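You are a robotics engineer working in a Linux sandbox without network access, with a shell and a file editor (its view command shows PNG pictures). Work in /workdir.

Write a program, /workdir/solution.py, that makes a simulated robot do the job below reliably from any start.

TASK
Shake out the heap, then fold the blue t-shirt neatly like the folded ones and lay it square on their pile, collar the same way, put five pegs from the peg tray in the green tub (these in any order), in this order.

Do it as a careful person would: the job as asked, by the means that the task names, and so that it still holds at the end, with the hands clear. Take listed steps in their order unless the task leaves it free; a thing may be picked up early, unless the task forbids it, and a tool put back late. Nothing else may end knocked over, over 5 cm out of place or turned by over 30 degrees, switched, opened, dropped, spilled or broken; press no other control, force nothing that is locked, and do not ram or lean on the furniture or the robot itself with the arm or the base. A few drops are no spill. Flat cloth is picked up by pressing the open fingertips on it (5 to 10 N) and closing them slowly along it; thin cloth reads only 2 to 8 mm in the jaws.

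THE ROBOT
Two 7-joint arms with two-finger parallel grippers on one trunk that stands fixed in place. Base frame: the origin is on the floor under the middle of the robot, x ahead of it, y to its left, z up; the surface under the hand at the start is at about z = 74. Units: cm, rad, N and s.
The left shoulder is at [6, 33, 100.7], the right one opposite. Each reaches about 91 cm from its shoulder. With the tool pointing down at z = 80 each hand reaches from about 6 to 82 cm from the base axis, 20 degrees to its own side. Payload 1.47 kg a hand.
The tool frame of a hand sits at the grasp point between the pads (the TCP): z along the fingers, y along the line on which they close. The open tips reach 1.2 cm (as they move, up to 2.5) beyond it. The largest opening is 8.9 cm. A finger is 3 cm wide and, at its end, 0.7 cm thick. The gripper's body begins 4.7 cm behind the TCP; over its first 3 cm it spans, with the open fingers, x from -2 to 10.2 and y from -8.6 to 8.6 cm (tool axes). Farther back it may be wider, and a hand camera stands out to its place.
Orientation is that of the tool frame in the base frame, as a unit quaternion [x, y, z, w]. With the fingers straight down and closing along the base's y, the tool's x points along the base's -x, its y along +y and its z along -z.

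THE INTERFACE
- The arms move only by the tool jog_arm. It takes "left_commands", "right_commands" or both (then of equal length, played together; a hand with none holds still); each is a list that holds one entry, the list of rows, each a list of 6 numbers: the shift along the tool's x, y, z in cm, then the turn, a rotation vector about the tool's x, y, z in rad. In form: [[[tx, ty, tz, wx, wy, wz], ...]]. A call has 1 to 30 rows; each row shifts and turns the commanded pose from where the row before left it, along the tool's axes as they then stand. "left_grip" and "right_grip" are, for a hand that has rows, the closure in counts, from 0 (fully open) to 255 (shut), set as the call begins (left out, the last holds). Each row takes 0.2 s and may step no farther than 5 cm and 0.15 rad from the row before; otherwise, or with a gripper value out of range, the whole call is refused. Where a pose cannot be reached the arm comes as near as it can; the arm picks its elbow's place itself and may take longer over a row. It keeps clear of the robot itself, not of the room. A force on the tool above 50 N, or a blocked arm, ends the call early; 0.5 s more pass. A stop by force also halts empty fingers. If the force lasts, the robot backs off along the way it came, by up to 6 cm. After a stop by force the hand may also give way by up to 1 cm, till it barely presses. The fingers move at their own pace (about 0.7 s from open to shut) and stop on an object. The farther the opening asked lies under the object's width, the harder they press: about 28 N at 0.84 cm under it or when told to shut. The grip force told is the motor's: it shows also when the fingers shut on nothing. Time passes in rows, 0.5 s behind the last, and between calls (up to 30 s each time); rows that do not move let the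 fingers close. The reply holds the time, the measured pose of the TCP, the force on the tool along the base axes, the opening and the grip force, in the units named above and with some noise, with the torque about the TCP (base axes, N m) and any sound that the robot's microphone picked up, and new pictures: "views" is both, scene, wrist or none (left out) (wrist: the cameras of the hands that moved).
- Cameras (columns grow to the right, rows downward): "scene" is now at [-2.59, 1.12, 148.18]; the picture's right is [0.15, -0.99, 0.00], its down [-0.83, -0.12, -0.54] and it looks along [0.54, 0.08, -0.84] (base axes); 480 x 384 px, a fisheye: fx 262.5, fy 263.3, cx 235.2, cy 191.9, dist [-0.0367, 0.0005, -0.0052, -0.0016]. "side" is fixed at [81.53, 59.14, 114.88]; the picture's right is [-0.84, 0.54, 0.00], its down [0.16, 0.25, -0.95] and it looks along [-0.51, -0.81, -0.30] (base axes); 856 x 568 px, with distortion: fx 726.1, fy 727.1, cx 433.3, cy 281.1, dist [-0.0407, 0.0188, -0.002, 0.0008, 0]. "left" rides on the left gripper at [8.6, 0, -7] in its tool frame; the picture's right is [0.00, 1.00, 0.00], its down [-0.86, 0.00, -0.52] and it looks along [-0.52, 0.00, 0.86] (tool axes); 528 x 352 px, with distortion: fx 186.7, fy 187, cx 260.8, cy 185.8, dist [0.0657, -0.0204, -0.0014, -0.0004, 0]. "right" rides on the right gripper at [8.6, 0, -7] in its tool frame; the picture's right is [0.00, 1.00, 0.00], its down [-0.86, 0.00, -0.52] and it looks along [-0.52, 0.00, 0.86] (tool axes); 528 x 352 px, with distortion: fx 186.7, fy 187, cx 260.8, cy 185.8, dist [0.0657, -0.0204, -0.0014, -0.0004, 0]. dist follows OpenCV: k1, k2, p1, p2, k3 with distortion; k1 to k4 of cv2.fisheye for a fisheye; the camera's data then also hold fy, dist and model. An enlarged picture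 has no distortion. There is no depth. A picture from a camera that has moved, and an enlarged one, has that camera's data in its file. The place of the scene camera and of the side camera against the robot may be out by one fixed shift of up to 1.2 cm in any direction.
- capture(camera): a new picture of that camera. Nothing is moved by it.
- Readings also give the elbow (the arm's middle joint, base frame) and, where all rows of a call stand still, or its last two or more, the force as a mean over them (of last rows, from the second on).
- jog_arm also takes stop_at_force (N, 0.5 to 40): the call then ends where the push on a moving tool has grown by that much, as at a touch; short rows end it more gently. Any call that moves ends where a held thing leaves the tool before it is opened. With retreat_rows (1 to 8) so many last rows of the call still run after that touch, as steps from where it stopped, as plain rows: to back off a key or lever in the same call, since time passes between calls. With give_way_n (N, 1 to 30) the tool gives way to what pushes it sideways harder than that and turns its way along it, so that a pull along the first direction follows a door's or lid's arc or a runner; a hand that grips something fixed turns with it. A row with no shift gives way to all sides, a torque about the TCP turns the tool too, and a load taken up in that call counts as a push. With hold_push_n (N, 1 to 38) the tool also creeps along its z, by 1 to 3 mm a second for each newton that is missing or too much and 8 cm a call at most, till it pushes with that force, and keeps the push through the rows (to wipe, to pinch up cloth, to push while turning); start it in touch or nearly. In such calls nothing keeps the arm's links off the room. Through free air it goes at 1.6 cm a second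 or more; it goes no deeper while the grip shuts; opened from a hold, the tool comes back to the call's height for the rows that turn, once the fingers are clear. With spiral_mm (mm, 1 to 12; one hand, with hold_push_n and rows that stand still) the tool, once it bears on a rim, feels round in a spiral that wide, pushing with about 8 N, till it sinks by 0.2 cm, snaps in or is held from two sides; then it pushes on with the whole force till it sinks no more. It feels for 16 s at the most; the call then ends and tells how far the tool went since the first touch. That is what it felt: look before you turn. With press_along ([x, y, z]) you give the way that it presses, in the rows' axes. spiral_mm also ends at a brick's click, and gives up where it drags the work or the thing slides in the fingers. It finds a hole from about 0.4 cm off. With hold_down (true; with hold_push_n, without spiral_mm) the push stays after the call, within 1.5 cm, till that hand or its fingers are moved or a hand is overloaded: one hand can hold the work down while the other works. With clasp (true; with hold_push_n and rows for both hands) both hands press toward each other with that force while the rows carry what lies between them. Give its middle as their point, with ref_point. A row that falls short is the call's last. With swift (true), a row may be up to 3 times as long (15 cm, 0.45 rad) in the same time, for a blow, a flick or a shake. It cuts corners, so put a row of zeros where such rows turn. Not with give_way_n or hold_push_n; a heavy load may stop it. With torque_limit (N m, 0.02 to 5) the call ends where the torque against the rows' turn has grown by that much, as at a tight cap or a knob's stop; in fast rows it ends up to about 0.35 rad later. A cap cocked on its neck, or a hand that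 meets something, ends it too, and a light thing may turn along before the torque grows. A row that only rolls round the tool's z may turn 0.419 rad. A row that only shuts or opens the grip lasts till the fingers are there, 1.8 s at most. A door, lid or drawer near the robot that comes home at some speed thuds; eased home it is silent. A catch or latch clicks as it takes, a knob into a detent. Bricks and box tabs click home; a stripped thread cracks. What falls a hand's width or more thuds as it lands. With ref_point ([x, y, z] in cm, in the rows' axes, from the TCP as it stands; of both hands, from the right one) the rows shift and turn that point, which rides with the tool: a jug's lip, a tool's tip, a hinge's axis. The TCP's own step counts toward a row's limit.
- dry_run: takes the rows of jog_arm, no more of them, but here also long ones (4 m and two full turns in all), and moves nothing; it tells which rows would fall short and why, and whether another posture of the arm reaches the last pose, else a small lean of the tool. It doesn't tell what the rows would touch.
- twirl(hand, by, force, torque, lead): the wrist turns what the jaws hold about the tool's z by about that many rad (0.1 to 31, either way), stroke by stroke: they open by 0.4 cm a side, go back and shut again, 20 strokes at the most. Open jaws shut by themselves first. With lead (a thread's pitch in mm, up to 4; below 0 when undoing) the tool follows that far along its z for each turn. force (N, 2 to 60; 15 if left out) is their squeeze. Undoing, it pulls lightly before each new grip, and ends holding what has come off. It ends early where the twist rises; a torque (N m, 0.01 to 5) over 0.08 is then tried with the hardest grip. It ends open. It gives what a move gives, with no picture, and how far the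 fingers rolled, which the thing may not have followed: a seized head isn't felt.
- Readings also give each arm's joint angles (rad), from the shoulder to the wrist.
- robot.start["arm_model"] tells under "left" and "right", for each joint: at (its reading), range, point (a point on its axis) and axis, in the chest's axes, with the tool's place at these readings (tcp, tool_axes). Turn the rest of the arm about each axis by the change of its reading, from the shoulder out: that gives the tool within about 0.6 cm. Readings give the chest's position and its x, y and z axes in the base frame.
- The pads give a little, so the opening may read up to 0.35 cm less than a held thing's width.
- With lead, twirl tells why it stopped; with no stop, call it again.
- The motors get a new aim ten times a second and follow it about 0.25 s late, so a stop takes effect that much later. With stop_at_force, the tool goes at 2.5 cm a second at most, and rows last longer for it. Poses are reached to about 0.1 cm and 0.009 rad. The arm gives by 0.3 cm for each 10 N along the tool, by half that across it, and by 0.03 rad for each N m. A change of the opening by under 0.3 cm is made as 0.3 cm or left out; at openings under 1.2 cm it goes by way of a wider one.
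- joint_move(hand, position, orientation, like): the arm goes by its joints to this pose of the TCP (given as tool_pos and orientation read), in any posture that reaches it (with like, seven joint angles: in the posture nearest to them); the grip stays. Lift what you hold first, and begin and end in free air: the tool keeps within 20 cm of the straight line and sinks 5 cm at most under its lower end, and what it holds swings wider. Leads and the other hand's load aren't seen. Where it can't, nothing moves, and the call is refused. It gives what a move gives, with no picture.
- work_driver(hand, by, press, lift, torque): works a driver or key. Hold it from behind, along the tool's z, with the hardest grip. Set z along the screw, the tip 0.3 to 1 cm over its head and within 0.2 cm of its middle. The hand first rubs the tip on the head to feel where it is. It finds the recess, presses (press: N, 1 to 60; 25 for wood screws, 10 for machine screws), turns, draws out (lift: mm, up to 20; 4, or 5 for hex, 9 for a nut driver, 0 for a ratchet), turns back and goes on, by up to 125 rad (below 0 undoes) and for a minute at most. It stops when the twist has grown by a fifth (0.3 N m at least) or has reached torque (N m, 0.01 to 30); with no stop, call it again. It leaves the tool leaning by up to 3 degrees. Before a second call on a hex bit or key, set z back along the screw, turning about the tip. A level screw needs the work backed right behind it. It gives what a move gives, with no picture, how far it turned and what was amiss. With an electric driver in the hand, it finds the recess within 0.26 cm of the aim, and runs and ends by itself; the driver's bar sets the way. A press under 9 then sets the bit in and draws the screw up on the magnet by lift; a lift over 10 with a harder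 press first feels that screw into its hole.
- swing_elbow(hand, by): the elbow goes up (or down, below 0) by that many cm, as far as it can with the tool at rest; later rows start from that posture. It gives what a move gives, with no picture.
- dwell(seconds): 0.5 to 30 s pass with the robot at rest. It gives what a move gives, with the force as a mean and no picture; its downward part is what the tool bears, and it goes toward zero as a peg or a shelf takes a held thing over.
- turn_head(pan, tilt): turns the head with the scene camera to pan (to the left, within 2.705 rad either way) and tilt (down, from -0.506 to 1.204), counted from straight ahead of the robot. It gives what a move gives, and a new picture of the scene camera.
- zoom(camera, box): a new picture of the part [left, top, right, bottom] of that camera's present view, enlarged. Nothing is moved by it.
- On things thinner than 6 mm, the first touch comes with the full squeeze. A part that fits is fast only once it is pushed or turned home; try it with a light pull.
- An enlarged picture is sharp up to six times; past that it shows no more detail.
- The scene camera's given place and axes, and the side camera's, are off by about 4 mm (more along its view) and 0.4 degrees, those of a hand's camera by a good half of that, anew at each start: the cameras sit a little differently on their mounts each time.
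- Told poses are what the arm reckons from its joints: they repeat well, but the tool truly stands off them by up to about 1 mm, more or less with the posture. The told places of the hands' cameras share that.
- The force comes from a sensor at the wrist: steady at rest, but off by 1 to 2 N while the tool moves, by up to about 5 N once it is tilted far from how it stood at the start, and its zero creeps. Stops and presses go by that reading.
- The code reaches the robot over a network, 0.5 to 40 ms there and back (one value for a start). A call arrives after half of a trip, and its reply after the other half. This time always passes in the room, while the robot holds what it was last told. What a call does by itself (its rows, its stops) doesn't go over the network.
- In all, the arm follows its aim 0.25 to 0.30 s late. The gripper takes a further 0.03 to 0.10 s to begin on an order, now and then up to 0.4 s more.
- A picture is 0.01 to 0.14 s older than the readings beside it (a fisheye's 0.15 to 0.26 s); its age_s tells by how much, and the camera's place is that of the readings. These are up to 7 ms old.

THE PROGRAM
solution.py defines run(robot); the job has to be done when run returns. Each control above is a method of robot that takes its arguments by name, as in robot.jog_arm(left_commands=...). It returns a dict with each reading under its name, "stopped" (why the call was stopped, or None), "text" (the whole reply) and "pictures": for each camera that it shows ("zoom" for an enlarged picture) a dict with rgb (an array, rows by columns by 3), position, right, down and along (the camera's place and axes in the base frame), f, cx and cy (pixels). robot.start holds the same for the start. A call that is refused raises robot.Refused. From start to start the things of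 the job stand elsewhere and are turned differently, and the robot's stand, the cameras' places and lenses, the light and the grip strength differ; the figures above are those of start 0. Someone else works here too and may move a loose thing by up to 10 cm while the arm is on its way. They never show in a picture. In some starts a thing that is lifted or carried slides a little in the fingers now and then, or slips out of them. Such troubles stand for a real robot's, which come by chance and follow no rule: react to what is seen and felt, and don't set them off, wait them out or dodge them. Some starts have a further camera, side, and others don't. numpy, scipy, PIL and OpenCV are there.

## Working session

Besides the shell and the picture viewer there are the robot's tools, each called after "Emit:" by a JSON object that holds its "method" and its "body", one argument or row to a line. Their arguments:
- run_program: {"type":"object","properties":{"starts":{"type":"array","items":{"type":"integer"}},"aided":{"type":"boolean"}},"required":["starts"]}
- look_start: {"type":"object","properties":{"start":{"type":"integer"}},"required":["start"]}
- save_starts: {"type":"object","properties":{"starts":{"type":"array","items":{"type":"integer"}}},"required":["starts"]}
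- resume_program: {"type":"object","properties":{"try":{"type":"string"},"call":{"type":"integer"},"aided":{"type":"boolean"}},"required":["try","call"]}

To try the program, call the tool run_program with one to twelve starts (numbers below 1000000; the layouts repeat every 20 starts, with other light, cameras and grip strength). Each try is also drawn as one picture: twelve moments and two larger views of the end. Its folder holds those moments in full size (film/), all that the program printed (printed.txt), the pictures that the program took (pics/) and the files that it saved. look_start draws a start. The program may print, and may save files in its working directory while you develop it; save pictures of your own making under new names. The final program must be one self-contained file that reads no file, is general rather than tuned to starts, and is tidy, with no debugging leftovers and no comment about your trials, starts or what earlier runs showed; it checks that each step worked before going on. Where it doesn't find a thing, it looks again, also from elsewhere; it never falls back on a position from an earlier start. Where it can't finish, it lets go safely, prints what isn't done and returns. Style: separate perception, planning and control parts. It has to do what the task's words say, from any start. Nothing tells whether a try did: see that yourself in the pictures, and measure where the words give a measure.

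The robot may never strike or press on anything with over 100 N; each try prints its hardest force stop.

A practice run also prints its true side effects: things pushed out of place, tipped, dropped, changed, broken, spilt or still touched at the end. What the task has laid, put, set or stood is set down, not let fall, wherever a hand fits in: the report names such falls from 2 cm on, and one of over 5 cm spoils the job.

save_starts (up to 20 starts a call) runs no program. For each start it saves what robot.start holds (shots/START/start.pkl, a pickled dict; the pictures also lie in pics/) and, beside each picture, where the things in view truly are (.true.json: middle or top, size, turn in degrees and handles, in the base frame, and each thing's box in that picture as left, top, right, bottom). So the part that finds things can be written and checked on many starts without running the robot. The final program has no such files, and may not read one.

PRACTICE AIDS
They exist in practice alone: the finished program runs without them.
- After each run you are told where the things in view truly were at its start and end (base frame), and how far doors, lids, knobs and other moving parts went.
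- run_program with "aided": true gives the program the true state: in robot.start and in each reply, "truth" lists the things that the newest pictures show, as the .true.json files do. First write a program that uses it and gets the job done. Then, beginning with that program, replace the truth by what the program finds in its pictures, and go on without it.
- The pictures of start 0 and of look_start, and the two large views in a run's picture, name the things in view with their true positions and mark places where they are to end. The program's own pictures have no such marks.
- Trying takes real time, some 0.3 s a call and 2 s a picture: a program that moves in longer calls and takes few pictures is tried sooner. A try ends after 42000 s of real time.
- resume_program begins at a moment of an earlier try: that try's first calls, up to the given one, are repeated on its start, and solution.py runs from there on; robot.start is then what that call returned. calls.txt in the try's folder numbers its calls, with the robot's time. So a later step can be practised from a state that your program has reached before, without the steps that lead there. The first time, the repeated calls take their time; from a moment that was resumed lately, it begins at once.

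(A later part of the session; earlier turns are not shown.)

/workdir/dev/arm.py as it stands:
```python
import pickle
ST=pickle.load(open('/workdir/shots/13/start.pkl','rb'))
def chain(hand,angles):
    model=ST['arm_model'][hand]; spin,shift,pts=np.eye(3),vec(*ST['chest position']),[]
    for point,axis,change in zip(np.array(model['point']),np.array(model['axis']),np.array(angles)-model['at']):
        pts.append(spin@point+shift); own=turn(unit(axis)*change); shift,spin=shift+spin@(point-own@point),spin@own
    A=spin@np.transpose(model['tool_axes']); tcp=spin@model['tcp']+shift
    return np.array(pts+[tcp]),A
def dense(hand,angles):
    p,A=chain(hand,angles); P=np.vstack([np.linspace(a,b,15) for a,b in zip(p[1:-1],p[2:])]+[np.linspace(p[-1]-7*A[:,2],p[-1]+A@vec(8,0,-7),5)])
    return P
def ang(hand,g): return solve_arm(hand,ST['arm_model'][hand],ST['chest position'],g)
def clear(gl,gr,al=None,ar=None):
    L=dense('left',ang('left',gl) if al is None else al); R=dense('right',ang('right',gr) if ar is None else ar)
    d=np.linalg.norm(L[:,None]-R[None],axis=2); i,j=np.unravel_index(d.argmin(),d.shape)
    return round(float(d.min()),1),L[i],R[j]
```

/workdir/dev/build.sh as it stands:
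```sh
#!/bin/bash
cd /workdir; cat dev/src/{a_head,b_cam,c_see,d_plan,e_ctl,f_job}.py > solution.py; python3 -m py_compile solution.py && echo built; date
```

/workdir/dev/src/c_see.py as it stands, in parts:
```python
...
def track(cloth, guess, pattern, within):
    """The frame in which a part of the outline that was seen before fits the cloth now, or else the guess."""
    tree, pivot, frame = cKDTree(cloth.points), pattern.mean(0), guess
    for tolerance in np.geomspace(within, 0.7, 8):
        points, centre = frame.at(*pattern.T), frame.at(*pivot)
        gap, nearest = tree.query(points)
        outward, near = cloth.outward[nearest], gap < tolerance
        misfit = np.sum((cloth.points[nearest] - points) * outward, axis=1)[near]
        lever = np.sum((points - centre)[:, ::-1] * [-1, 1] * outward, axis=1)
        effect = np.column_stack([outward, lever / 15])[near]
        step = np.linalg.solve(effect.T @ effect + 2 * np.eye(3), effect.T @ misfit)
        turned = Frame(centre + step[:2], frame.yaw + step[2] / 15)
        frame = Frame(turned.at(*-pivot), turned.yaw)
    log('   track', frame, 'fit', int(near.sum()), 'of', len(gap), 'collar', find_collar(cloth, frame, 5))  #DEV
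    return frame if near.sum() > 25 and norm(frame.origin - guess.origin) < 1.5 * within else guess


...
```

```bash
cd /workdir && cat dev/src/d_plan.py
```

```text
# ---------------------------------------------------------------- planning

TIP = 2.5          # how far the nearly shut fingertips reach beyond the TCP
STRETCH = 61.5     # the longest distance from shoulder to wrist that is used
REACH = 84.0       # how far from its shoulder a hand can pinch on the table
SHELF = (57, 124)  # the hand's axis stays in front of this x or under this z
DROP = 65.5        # how far the neck hangs below a pinch at the hem
HANG = TABLE + DROP + 4
DOWN = np.diag([1.0, -1.0, -1.0])
SHOULDER = {hand: vec(6, 33 * side, 100.7) for hand, side in SIDE.items()}


def aim(xy, z, yaw=0.0, lean=0.0, tilt=0.0):
    """A goal for a hand: its fingertips' place, the bearing of its camera, its least lean and its sideways tilt."""
    return vec(xy[0], xy[1], z, yaw, lean, tilt)


PARK = {"left": aim((42, 48), 102), "right": aim((42, -32), 102)}


def lean_needed(hand, tip):
    """The least lean away from the shoulder with which the fingertips reach a point, clear of the shelves."""
    offset = tip - SHOULDER[hand]
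    lean = np.linspace(0, 2.2, 221)
    out = norm(offset[:2]) - (24.7 + TIP) * np.sin(lean) - 7.6 * np.cos(lean)
    up = offset[2] + (24.7 + TIP) * np.cos(lean) - 7.6 * np.sin(lean)
    back = np.linspace(0, 30, 31)[:, None]
    x = tip[0] - back * np.sin(lean) * unit(offset[:2])[0]
    z = tip[2] + back * np.cos(lean)
    spare, headroom = STRETCH - np.hypot(out, up), np.maximum(SHELF[0] - x, SHELF[1] - z).min(0)
    return lean[np.argmax(100 * np.minimum(spare, 0) + np.minimum(headroom, 0))]


def tool_pose(hand, goal):
    """The TCP's position and axes for an aim."""
    tip, (yaw, lean, tilt) = goal[:3], goal[3:]
    outward = unit((tip - SHOULDER[hand])[:2])
    upright = turn([0, 0, yaw]) @ turn([tilt, 0, 0]) @ DOWN
    needed = lean_needed(hand, tip)
    if needed > 0:
        lean = max(lean, needed - min(np.arcsin(upright[:2, 2] @ outward), 0))
    axes = turn(lean * vec(outward[1], -outward[0], 0)) @ upright
    return tip - TIP * axes[:, 2], axes


def solve_arm(hand, model, chest, goal):
    """Joint angles for an aim, near the posture with the elbow up and the wrist unwound."""
    position, axes = tool_pose(hand, goal)
    towards = bearing(goal[:2] - SHOULDER[hand][:2])
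    angles = vec(0, -0.2, 0, 1.8, 0, 1.5, SIDE[hand] * (goal[3] - towards))
    for _ in range(60):
        spin, shift, joints = np.eye(3), np.array(chest, float), []
        for point, axis, change in zip(np.array(model["point"]), np.array(model["axis"]), angles - model["at"]):
            joints.append((spin @ point + shift, spin @ axis))
            own = turn(unit(axis) * change)
            shift, spin = shift + spin @ (point - own @ point), spin @ own
        tcp = spin @ model["tcp"] + shift
        error = np.r_[(position - tcp) / 30, rotvec(axes @ (spin @ np.transpose(model["tool_axes"])).T)]
        jacobian = np.array([np.r_[np.cross(axis, tcp - point) / 30, axis] for point, axis in joints]).T
        step = jacobian.T @ np.linalg.solve(jacobian @ jacobian.T + 0.003 * np.eye(6), error)
        angles = np.clip(angles + step * min(1, 0.3 / (np.abs(step).max() + 1e-9)), *np.transpose(model["range"]))
    return angles


def closure(opening):
    return int(np.interp(opening, [0, 4.0, 4.75, 5.4, 8.87], [245, 140, 120, 100, 0])) if opening else 255


def abreast(frame, u, half, z, angle=0.0):
    """Aims for both hands, to either side of a frame's axis and turned inward by an angle."""
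    return {hand: aim(frame.at(u, side * half), z, frame.yaw - side * angle) for hand, side in SIDE.items()}


class Pinch:
    """Open fingertips set astride an edge of the cloth: level, with the outer one a little lower."""

    def __init__(self, hand, point, outward, yaw=None, opening=4.7, lean=0.0, z=TABLE + 0.2):
        self.hand, self.point, self.outward, self.opening = hand, point, outward, opening
        self.radius = norm(point - SHOULDER[hand][:2])
        towards = bearing(point - SHOULDER[hand][:2])
        wanted = towards if yaw is None else yaw
        twist = wanted + wrap(bearing(outward) - QUARTER - wanted, np.pi) - towards
        self.lean = max(lean, lean_needed(hand, vec(*point, z)))
        free = max(np.arcsin(0.08 / max(self.lean, 0.08)), 0.15)
        half_turns = np.round(twist / np.pi) if self.lean < 0.3 else 0
        twist = np.clip(half_turns * np.pi + np.clip(wrap(twist, np.pi), -free, free), -2.85, 2.85)
        self.aim = aim(point, z, towards + twist, lean)
        for _ in range(3):
            closing = tool_pose(hand, self.aim)[1][:, 1]
            self.aim[5] += np.arcsin(closing[2]) + 0.07 * np.clip(2 * closing[:2] @ outward, -1, 1)

    def possible(self, room):
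        fingers = Box(self.point, self.aim[3], (3, self.opening + 1.4))
        return self.radius <= REACH and room.clearance(resample(fingers.corners(), 1)).min() > 0.8


def pinch_near(hand, cloth, room, spot, outward, inset, within=5.0, **options):
    """A pinch at a spot of the cloth's edge or else at the nearest one where the fingers have room, or None."""
    gaps = distances(cloth.points, spot)
    order = np.argsort(gaps)[:np.sum(gaps < within)]
    for point, normal in [(spot, outward)] + list(zip(cloth.points[order], cloth.outward[order])):
        pinch = Pinch(hand, point - inset * normal, normal, **options)
        if pinch.possible(room):
            return pinch
    return None


def pinch_tip(cloth, room, merits):
    """A pinch at a pointed part of the cloth. The merits tell by hand how welcome each point of the outline is."""
    hands = list(merits)
    merit = np.array([merits[hand] + 6 * cloth.bend + 17 * cloth.broad_bend for hand in hands])
    for which, i in zip(*np.unravel_index(np.argsort(-merit, axis=None)[:np.isfinite(merit).sum()], merit.shape)):
        outward = cloth.pointing(cloth.points[i])
        pinch = Pinch(hands[which], cloth.points[i] - 1.8 * outward, outward, opening=5.4)
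        if pinch.possible(room):
            return pinch
    raise Trouble("no part of the shirt can be reached")


def pinch_farthest(hands, cloth, room, place):
    """A pinch at the tip that lies farthest from a place, by the nearest of these hands."""
    return pinch_tip(cloth, room, {hand: 2 * distances(cloth.points, place) - 0.02 * distances(cloth.points, SHOULDER[hand][:2])
                                   for hand in hands})


def pinch_lowest(cloth, room, tips, takers):
    """A pinch at the tip that hung lowest, by the hand on its side; a hand that has just taken one rather stays."""
    x, y = cloth.points.T
    held, middle = np.mean(list(tips.values()), 0)
    middle += 4 * SIDE[takers[-1]] if takers else 0
    return pinch_tip(cloth, room, {hand: np.where((side * (y - middle) >= 0) & (x < held - 8),
                                                  -x - 6 * takers[-2:].count(hand) * (takers[-1:] == [hand]), -np.inf)
                                   for hand, side in SIDE.items()})


def pinch_hem(corners, cloth, room):
    """Pinches at both corners of a hem that points to the robot or to its right, or None."""
    across = unit(corners["left"] - corners["right"])
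    outward = leftward(across)
    pinches = [pinch_near(hand, cloth, room, corners[hand], unit(outward + side * across), 1.3, 3.5,
                          yaw=bearing(-outward) - side * 1.5 * QUARTER) for hand, side in SIDE.items()]
    return pinches if all(pinches) else None


def pinch_shoulder(hand, side, frame, cloth, room, **options):
    """A pinch as far out on the top edge of a sleeve as the fingers have room."""
    u, v = frame.local(cloth.points).T
    fit = (u > 8) & (u < 22) & (side * v > 15) & (cloth.outward @ frame.u < 0.1)
    for i in np.argsort(np.where(fit, 0.25 * u - side * v, np.inf))[:fit.sum()]:
        pinch = Pinch(hand, cloth.points[i] - 0.7 * cloth.outward[i], cloth.outward[i], **options)
        if pinch.possible(room):
            return pinch
    raise Trouble("a sleeve can't be reached")


def pinch_side(hand, side, frame, cloth, room, places, **options):
    """A pinch on a side edge, at the first of these u at which the fingers have room."""
    for u in places:
        v = side * (cloth.reach(frame, 1, side, u) - 0.9)
        if side * v > 8:
            pinch = Pinch(hand, frame.at(u, v), side * frame.v, **options)
            if pinch.possible(room):
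                return pinch
    raise Trouble("an edge of the shirt can't be reached")


def plan_middle(room):
    """A frame at the table's edge, midway between the linen tray and the things to the right."""
    return Frame((room.edge, np.clip(np.mean(room.free_strip()), -5, 20)), 0)


def plan_lane(room):
    """Where to lay the shirt out: its collar near, and with room for the fingers to its right."""
    u, v = np.transpose([(9, 26), (13, 29), (18, 29), (23, 28), (28, 27), (36, 27)])

    def cost(lane):
        right = min(box.gap(lane.at(u, -v)).min() for box in (room.peg_tray, room.tub))
        body, sleeve = (room.tray.gap(lane.at(u, reach)).min() for reach in (24.5, v))
        return np.maximum([4 - right, 1.5 - body, 2 - sleeve], 0) ** 2 @ [1, 1, 0.05] + 0.1 * abs(lane.origin[1] - 6)

    return min((Frame((max(room.edge + 4.5, 29), y), 0) for y in np.arange(-8, 24, 0.5)), key=cost)


def plan_slide(room, frame):
    """By how much the shirt has to go to the right, to be in reach and clear of the linen tray."""
    right, left = room.free_strip()
    return frame.at(15, 0)[1] - max(min(6, left - 36), right + 17)


def has_room(room, body):
    """Whether a shirt that lies there leaves the fingers room to fold it."""
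    places = body.at(*np.transpose([(0, 0), (12, -27), (18, -28), (24, -27), (33, -24), (10, 23.5), (35, 23.5)]))
    return bool(np.all(room.clearance(places) > [0.7, 0.8, 0.8, 0.8, 3.2, 0, 0]))


class Flap:
    """A part of the shirt that both hands turn over a line, while the rest of the shirt keeps its outline.

    The line and that outline are given in the shirt's frame. The line has its u toward the flap.
    """

    def __init__(self, shirt, line, span, short, rest=None):
        self.shirt, self.rest, self.line, self.span = shirt, rest, line, span
        self.places, self.attitudes, self.further = {}, {}, dict.fromkeys(SIDE, -short)

    @property
    def crease(self):
        return Frame(self.shirt.at(*self.line.origin), self.shirt.yaw + self.line.yaw)

    def hold(self, hand, point, yaw, lean=0.0):
        """Notes where and how a hand has the flap while that lies out flat."""
        self.places[hand], self.attitudes[hand] = self.crease.local(point), (yaw, lean)

    def slacken(self, by):
        """Brings the hands nearer to each other along the crease."""
        middle = np.mean(list(self.places.values()), 0)[1]
        for place in self.places.values():
            place[1] -= np.sign(place[1] - middle) * by / 2

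    def aims(self, swing, height):
        """The hands at a swing from 1 (the flap out flat) to -1 (over), and at a share of the flap's width up.

        Each turns with its piece of cloth. A leaning hand, which passes under the other arm, keeps low and turns early.
        """
        aims = {}
        for hand, (radius, v) in self.places.items():
            yaw, lean = self.attitudes[hand]
            point = self.crease.at(radius * swing + min(swing, 0) * self.further[hand], v)
            turned, rise = (max(2 * swing - 1, -1), min(radius, 16)) if lean else (swing, radius)
            twist = wrap(yaw - self.crease.yaw - QUARTER, np.pi)
            if abs(twist) > 1.1:
                twist = SIDE[hand] * (twist * SIDE[hand] % np.pi)
            yaw += (twist if turned > 0 else np.clip(twist, -0.95, 0.95)) * turned - twist
            lean *= np.clip((norm(point - SHOULDER[hand][:2]) - 36) / 22, 0, 1)
            aims[hand] = aim(point, TABLE + 0.9 + height * rise + 1.3 * (swing < 0), yaw, lean)
        return aims

    def overshoot(self, cloth):
        """How far the cloth still reaches beyond the crease on each hand's side."""
        along = np.arange(*self.span, 2.0)
        beyond = np.array([cloth.reach(self.crease, 0, 1, v) for v in along])
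        seen = beyond > -8
        log('   beyond', beyond)  #DEV
        if seen.sum() < 3:
            raise Trouble("the crease is not in sight")
        ends = {hand: np.clip(place[1], *self.span) for hand, place in self.places.items()}
        return {hand: np.average(beyond[seen], weights=np.exp(-(2.4 * (along[seen] - end) / np.ptp(along)) ** 2))
                for hand, end in ends.items()}
```

```bash
cd /workdir && cat dev/src/e_ctl.py
```

```text
# ----------------------------------------------------------------- control

class Arms:
    """Moves the hands by aims for their fingertips, and takes pictures."""

    def __init__(self, robot):
        self.robot, self.state = robot, robot.start
        self.aims = {hand: aim(self.tip(hand), self.tip(hand)[2]) for hand in SIDE}
        self.holding = set()
        self.view, self.mount_error = None, np.zeros(6)
        self.calls = 0; self.reply = robot.start  #DEV

    def call(self, name, **arguments):
        reply = getattr(self.robot, name)(**arguments)
        self.calls += 1; self.reply = reply  #DEV
        if reply.get('stopped') and 'stop_at_force' not in arguments: log('   STOPPED', name, reply['stopped'])  #DEV
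        if "left_tool_pos" in reply:
            self.state = reply
        return reply

    def note(self, tag):  #DEV
        r = self.state  #DEV
        log(f"[{self.calls} {r['clock']}s {time.time() - _T0:.0f}] {tag} L", self.tip('left'), r['left_opening'], vec(*r['left_force']), 'R', self.tip('right'), r['right_opening'], vec(*r['right_force']), 'j1j3', vec(*r['left_joint angles'])[[0, 2]], vec(*r['right_joint angles'])[[0, 2]])  #DEV
        t = self.truth()  #DEV
        if t: log('      hem', t['own_corners'][:2], 'slv', t['own_corners'][2:], 'neck', t['neck'], 'open', t['lies_open'], 'top', t['top_z'])  #DEV
    def truth(self, name='blue t-shirt'):  #DEV
        return next((t for t in self.reply.get('truth', []) if t['name'] == name), None)  #DEV
    def pose(self, hand):
        return vec(*self.state[hand + "_tool_pos"]), Rotation.from_quat(self.state[hand + "_orientation"]).as_matrix()

    def tip(self, hand):
        position, axes = self.pose(hand)
        return position + TIP * axes[:, 2]

    def span(self):
        return norm(self.tip("left") - self.tip("right"))

    def opening(self, hand):
        return self.state[hand + "_opening"]

    def tension(self):
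        """How hard the hands pull on each other, both together."""
        across = unit(self.tip("left") - self.tip("right"))
        return float((vec(*self.state["right_force"]) - vec(*self.state["left_force"])) @ across)

    def links(self):
        """Both arms as thick rods: their ends and their radius."""
        rods = []
        for hand in SIDE:
            position, axes = self.pose(hand)
            elbow, flange = vec(*self.state[hand + "_elbow"]), position - 24.7 * axes[:, 2]
            wrist = flange - 7.6 * unit(np.cross(axes[:, 2], np.cross(flange - elbow, axes[:, 2])))
            rods += [(SHOULDER[hand], elbow, 8), (elbow, wrist, 8), (flange, position - 8 * axes[:, 2], 6),
                     (position - 8 * axes[:, 2], position + TIP * axes[:, 2], 3.5),
                     (position - 7 * axes[:, 2], position + axes @ vec(9, 0, -7), 3.5)]
        return rods

    def shifted(self, hand, xy=(0, 0), z=0.0):
        return self.aims[hand] + vec(*xy, z, 0, 0, 0)

    def lift(self, hands):
        """Raises these hands above all that stands on the table."""
        low = {hand: self.shifted(hand, z=TABLE + 14 - self.aims[hand][2]) for hand in hands
               if self.tip(hand)[2] < TABLE + 12}
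        if low:
            self.move(low)

    def take_posture(self, goals):
        """Brings empty hands to their aims by the joints, which also sets the elbows up again."""
        self.lift(goals)
        waiting = sorted(goals, key=lambda hand: SIDE[hand] * (self.aims[hand][1] - goals[hand][1]))
        for hand in waiting * 2:
            if hand in waiting and self._joint_move(hand, goals[hand]):
                waiting.remove(hand)
        if waiting:
            self.move({hand: goals[hand] for hand in waiting})

    def _joint_move(self, hand, goal):
        position, axes = tool_pose(hand, goal)
        like = solve_arm(hand, self.robot.start["arm_model"][hand], self.state["chest position"], goal)
        try:
            reply = self.call("joint_move", hand=hand, position=position.tolist(), like=like.tolist(),
                              orientation=Rotation.from_matrix(axes).as_quat().tolist())
        except self.robot.Refused as e:  #DEV
            log('   REFUSED', hand, goal, e); return False  #DEV
        except self.robot.Refused:
            return False
        if norm(self.tip(hand) - goal[:3]) > 2:
            self.aims[hand][:3] = self.tip(hand)
            raise Trouble("an arm was stopped on its way: " + str(reply["stopped"]))
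        if np.abs(like - reply[hand + '_joint angles']).max() > 1: log('   POSTURE', hand, goal, like, reply[hand + '_joint angles'])  #DEV
        self.aims[hand] = goal.copy()
        return True

    def park(self, hands=SIDE):
        """Puts empty hands aside, out of the head's view of the table."""
        self.take_posture({hand: PARK[hand] for hand in hands if norm(self.tip(hand) - PARK[hand][:3]) > 1})

    def _path(self, waypoints, hands, step, twist):
        """Row by row: the leg of the way, and for each moving hand its position, its axes and its aim."""
        now = {hand: np.r_[self.tip(hand), self.aims[hand][3:]] for hand in hands}
        slack = {hand: rotvec(self.pose(hand)[1] @ tool_pose(hand, now[hand])[1].T) for hand in hands}
        rows = [{hand: self.pose(hand) + (now[hand],) for hand in hands}]
        for leg, waypoint in enumerate(waypoints):
            goal = {hand: waypoint.get(hand, now[hand]) for hand in hands}
            count = max(1, int(np.ceil(max(norm((goal[hand] - now[hand])[:3]) for hand in hands) / step)),
                        int(max(abs(goal[hand][3] - now[hand][3]) for hand in hands) / 0.8))
            for share in np.arange(1, count + 1) / count:
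                start, end = rows[-1], {}
                for hand in hands:
                    target = now[hand] + (goal[hand] - now[hand]) * share
                    axes = turn(slack[hand] * (1 - share)) @ tool_pose(hand, target)[1]
                    end[hand] = target[:3] - TIP * axes[:, 2], rotvec(start[hand][1].T @ axes), target
                parts = max(max(norm(end[hand][1]), norm(end[hand][0] - start[hand][0]) / 35) for hand in hands)
                for part in np.linspace(0, 1, 1 + max(1, int(np.ceil(parts / twist))))[1:]:
                    rows.append({hand: (start[hand][0] + (end[hand][0] - start[hand][0]) * part,
                                        start[hand][1] @ turn(end[hand][1] * part), end[hand][2]) for hand in hands})
                    rows[-1]["leg"] = leg
            now, slack = goal, {hand: np.zeros(3) for hand in hands}
        return rows[1:]

    def move(self, *waypoints, step=4.5, jaws=None, **options):
        """Goes through the waypoints, each a dict of aims by hand. False where a touch that was asked for ends it."""
        hands = [hand for hand in SIDE if any(hand in waypoint for waypoint in waypoints)]
        for hand, opening in (jaws or {}).items():
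            options[hand + "_grip"] = closure(opening)
        for _ in range(4):
            row = self._play(self._path(waypoints, hands, step, 0.4 if options.get("swift") else 0.135), hands, options)
            if row is None:
                return True
            if self.state["stopped"]:
                if "stop_at_force" in options:
                    return False
                if "blocked" not in self.state["stopped"]:
                    raise Trouble("a hand was stopped on its way: " + self.state["stopped"])
            waypoints = waypoints[row["leg"]:]
            self._ease(hands)
        raise Trouble("a place was out of reach")

    def _ease(self, hands):
        """Draws arms that can't go on back a little, and raises elbows that have sunk."""
        self.call("jog_arm", **{hand + "_commands": [[[0, 0, -0.7, 0, 0, 0]] * 2] for hand in hands})
        for hand in hands:
            if abs(self.state[hand + "_joint angles"][2]) > 0.6:
                with suppress(self.robot.Refused):
                    self.call("swing_elbow", hand=hand, by=15)

    def _play(self, rows, hands, options):
        """Sends the rows. If they end early, gives the one at which that happened."""
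        for first in range(0, len(rows), 30):
            batch, arguments = rows[first:first + 30], dict(options)
            for hand in hands:
                poses = [self.pose(hand)] + [row[hand][:2] for row in batch]
                steps = [np.r_[axes.T @ (there - here), rotvec(axes.T @ next_axes)]
                         for (here, axes), (there, next_axes) in zip(poses, poses[1:])]
                if first and len(steps) < 30 and not options.get("swift"):
                    steps = [steps[0] / 2] * 2 + steps[1:]
                most = vec(14.9, 0.44) if options.get("swift") else vec(4.99, 0.149)
                steps = [step / max(1, norm(step[:3]) / most[0], norm(step[3:]) / most[1]) for step in steps]
                arguments[hand + "_commands"] = [[step.tolist() for step in steps]]
            stopped = self.call("jog_arm", **arguments)["stopped"]
            off = [max(norm(self.pose(hand)[0] - row[hand][0]) for hand in hands) for row in batch]
            ended = bool(stopped) or off[-1] > 1.5
            row = batch[np.argmin(off)] if ended else batch[-1]
            self.aims.update({hand: row[hand][2] for hand in hands})
            if ended:
                if not stopped: log('   SHORT', [(hand, batch[-1][hand][2], self.tip(hand), self.state[hand + '_joint angles']) for hand in hands], [l for l in self.state['text'].split('\n') if 'row' in l])  #DEV
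                return row
        return None

    def nudge(self, shifts, rest=2, **options):
        """Shifts hands without turning them, by the rows given in base axes, and lets them come to rest."""
        for hand, rows in shifts.items():
            options[hand + "_commands"] = [[[*(self.pose(hand)[1].T @ row), 0, 0, 0] for row in rows] + [[0] * 6] * rest]
        stopped = self.call("jog_arm", **options)["stopped"]
        for hand in shifts:
            self.aims[hand] = np.r_[self.tip(hand), self.aims[hand][3:]]
        if stopped:
            raise Trouble("a hand was stopped on its way: " + stopped)

    def still(self, hands, rows=1, jaws=None, **options):
        """Rows without motion, to work the jaws or to press."""
        for hand in hands:
            options[hand + "_commands"] = [[[0] * 6] * rows]
            if jaws is not None:
                options[hand + "_grip"] = closure(jaws)
        self.call("jog_arm", **options)

    def pinch(self, pinches, push=7):
        """Presses the fingertips on the cloth and shuts them along it; a hand that gets nothing tries further in."""
        log('   pinch', [(p.hand, p.aim[:2], np.degrees(p.aim[3]), p.lean, p.aim[5]) for p in pinches])  #DEV
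        self.take_posture({pinch.hand: pinch.aim + vec(0, 0, 15, 0, 0, 0) for pinch in pinches})
        for attempt in range(3):
            near = {pinch.hand: pinch.aim + vec(*-0.8 * attempt * pinch.outward, 1.2 + 1.6 * np.sin(pinch.lean), 0, 0, 0)
                    for pinch in pinches}
            self.move({hand: goal + vec(0, 0, 4, 0, 0, 0) for hand, goal in near.items()}, near,
                      jaws={pinch.hand: pinch.opening for pinch in pinches})
            down = unit(-sum(self.pose(hand)[1][2] for hand in near)).tolist()
            self.still(near, 6, hold_push_n=push, press_along=down)
            self.still(near, 6, jaws=0, hold_push_n=push, press_along=down)
            self.note('shut')  #DEV
            self.holding |= {hand for hand in near if self.opening(hand) > 0.1}
            pinches = [pinch for pinch in pinches if pinch.hand not in self.holding]
            if not pinches:
                return
            log('   MISS', [p.hand for p in pinches])  #DEV
            self.still([pinch.hand for pinch in pinches], jaws=2)
        raise Trouble("the fingers did not get hold of the cloth")

    def release(self, hands, away=None, opening=2.4):
        """Opens the jaws and slides them off the cloth."""
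        hands = list(hands)
        self.still(hands, jaws=opening)
        self.holding -= set(hands)
        if away is not None:
            self.move({hand: self.shifted(hand, away[hand], 0.5) for hand in hands}, step=1.5)

    def tighten(self, enough, stride, widest=80):
        """Moves the hands apart until the cloth between them pulls that much harder."""
        across = unit(self.tip("left") - self.tip("right"))
        self.still(SIDE, 3)
        slack, pull = self.tension(), 0.0
        while pull < enough and self.span() < widest:
            step = np.interp(pull, [0.2 * enough, 0.7 * enough], [stride, 1.2])
            self.nudge({hand: [side * across * step / 2] for hand, side in SIDE.items()})
            pull = self.tension() - slack
            log('   span', self.span(), 'pull', pull, 'slack', slack)  #DEV

    def shake(self, stroke, times):
        """Swings the holding hands to and fro, fast."""
        rows = [stroke, -stroke] * times
        self.nudge({hand: rows for hand in self.holding}, 3, swift=True)

    def look(self):
        self.view = Picture(self.call("turn_head", pan=0.15, tilt=0.8)["pictures"]["scene"])

    def capture(self, hand):
        return Picture(self.call("capture", camera=hand)["pictures"][hand])

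    def zoom(self, points):
        """An enlarged picture from the head that holds these points of the table."""
        pixels, size = self.view.project(at_height(np.array(points, float), TABLE)), self.view.rgb.shape[1::-1]
        box = np.r_[np.clip(pixels.min(0), 0, size), np.clip(pixels.max(0), 0, size)]
        reply = self.call("zoom", camera="scene", box=[int(side) for side in box])
        return Picture(reply["pictures"]["zoom"], self.mount_error)
```

```bash
cd /workdir && sed -i 's/return frame if near.sum() > 25 and/return frame if near.sum() > 18 and/' dev/src/c_see.py && bash dev/build.sh && timeout 500 python3 dev/fake.py swap 2>&1 | tail -15 && rm -rf dev/src_v3 && cp -r dev/src dev/src_v3 && df -h /workdir | tail -1 && du -sh runs
```

```text
built
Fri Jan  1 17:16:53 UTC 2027
[342 565.9s 24] in tub L [ 42.  48. 102.] 2.37 [  5.7 -30.8 -10.9] R [ 56.3 -28.6  74.8] 1.56 [-5.7 30.8 10.9] j1j3 [-0.2 -0.2] [0.2 0.2]
   FAKE peg off [-0. -0.]
[349 572.7s 24] peg L [ 42.  48. 102.] 2.37 [ -1.7 -27.  -10.2] R [ 37.6 -24.   74.8] 1.56 [ 1.7 27.  10.2] j1j3 [-0.2 -0.2] [0.1 0.1]
[354 577.3s 24] in tub L [ 42.  48. 102.] 2.37 [  5.2 -27.  -10.3] R [ 55.7 -23.4  74.8] 1.56 [-5.2 27.  10.3] j1j3 [-0.2 -0.2] [0.1 0.1]
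   FAKE peg off [-0. -0.]
[361 584.1s 24] peg L [ 42.  48. 102.] 2.37 [ -1.6 -30.  -10.7] R [ 38.  -28.   74.8] 1.56 [ 1.6 30.  10.7] j1j3 [-0.2 -0.2] [0.1 0.1]
[366 588.7s 25] in tub L [ 42.  48. 102.] 2.37 [  5.5 -28.9 -10.6] R [ 56.  -26.   74.8] 1.56 [-5.5 28.9 10.6] j1j3 [-0.2 -0.2] [0.1 0.1]
   FAKE peg off [ 0. -0.]
[373 595.5s 25] peg L [ 42.  48. 102.] 2.37 [ -1.5 -33.  -11.2] R [ 38.4 -32.   74.8] 1.56 [ 1.5 33.  11.2] j1j3 [-0.2 -0.2] [0. 0.]
[378 600.1s 25] in tub L [ 42.  48. 102.] 2.37 [  5.6 -29.9 -10.8] R [ 56.2 -27.3  74.8] 1.56 [-5.6 29.9 10.8] j1j3 [-0.2 -0.2] [0. 0.]
   FAKE peg off [-0. -0.]
[385 606.9s 25] peg L [ 42.  48. 102.] 2.37 [ -1.4 -36.  -11.7] R [ 38.8 -36.   74.8] 1.56 [ 1.4 36.  11.7] j1j3 [-0.2 -0.2] [-0. -0.]
[390 611.5s 25] in tub L [ 42.  48. 102.] 2.37 [  5.3 -27.9 -10.4] R [ 55.9 -24.7  74.8] 1.56 [-5.3 27.9 10.4] j1j3 [-0.2 -0.2] [-0. -0.]
[393 615.8s 25] end L [ 42.  48. 102.] 2.37 [ -0.  -31.2  -0. ] R [ 42. -32. 102.] 2.66 [ 0.  31.2  0. ] j1j3 [-0.2 -0.2] [0. 0.]
rows 615.8
/dev/vda        252G  1.8G   80G   3% /
257M	runs
```

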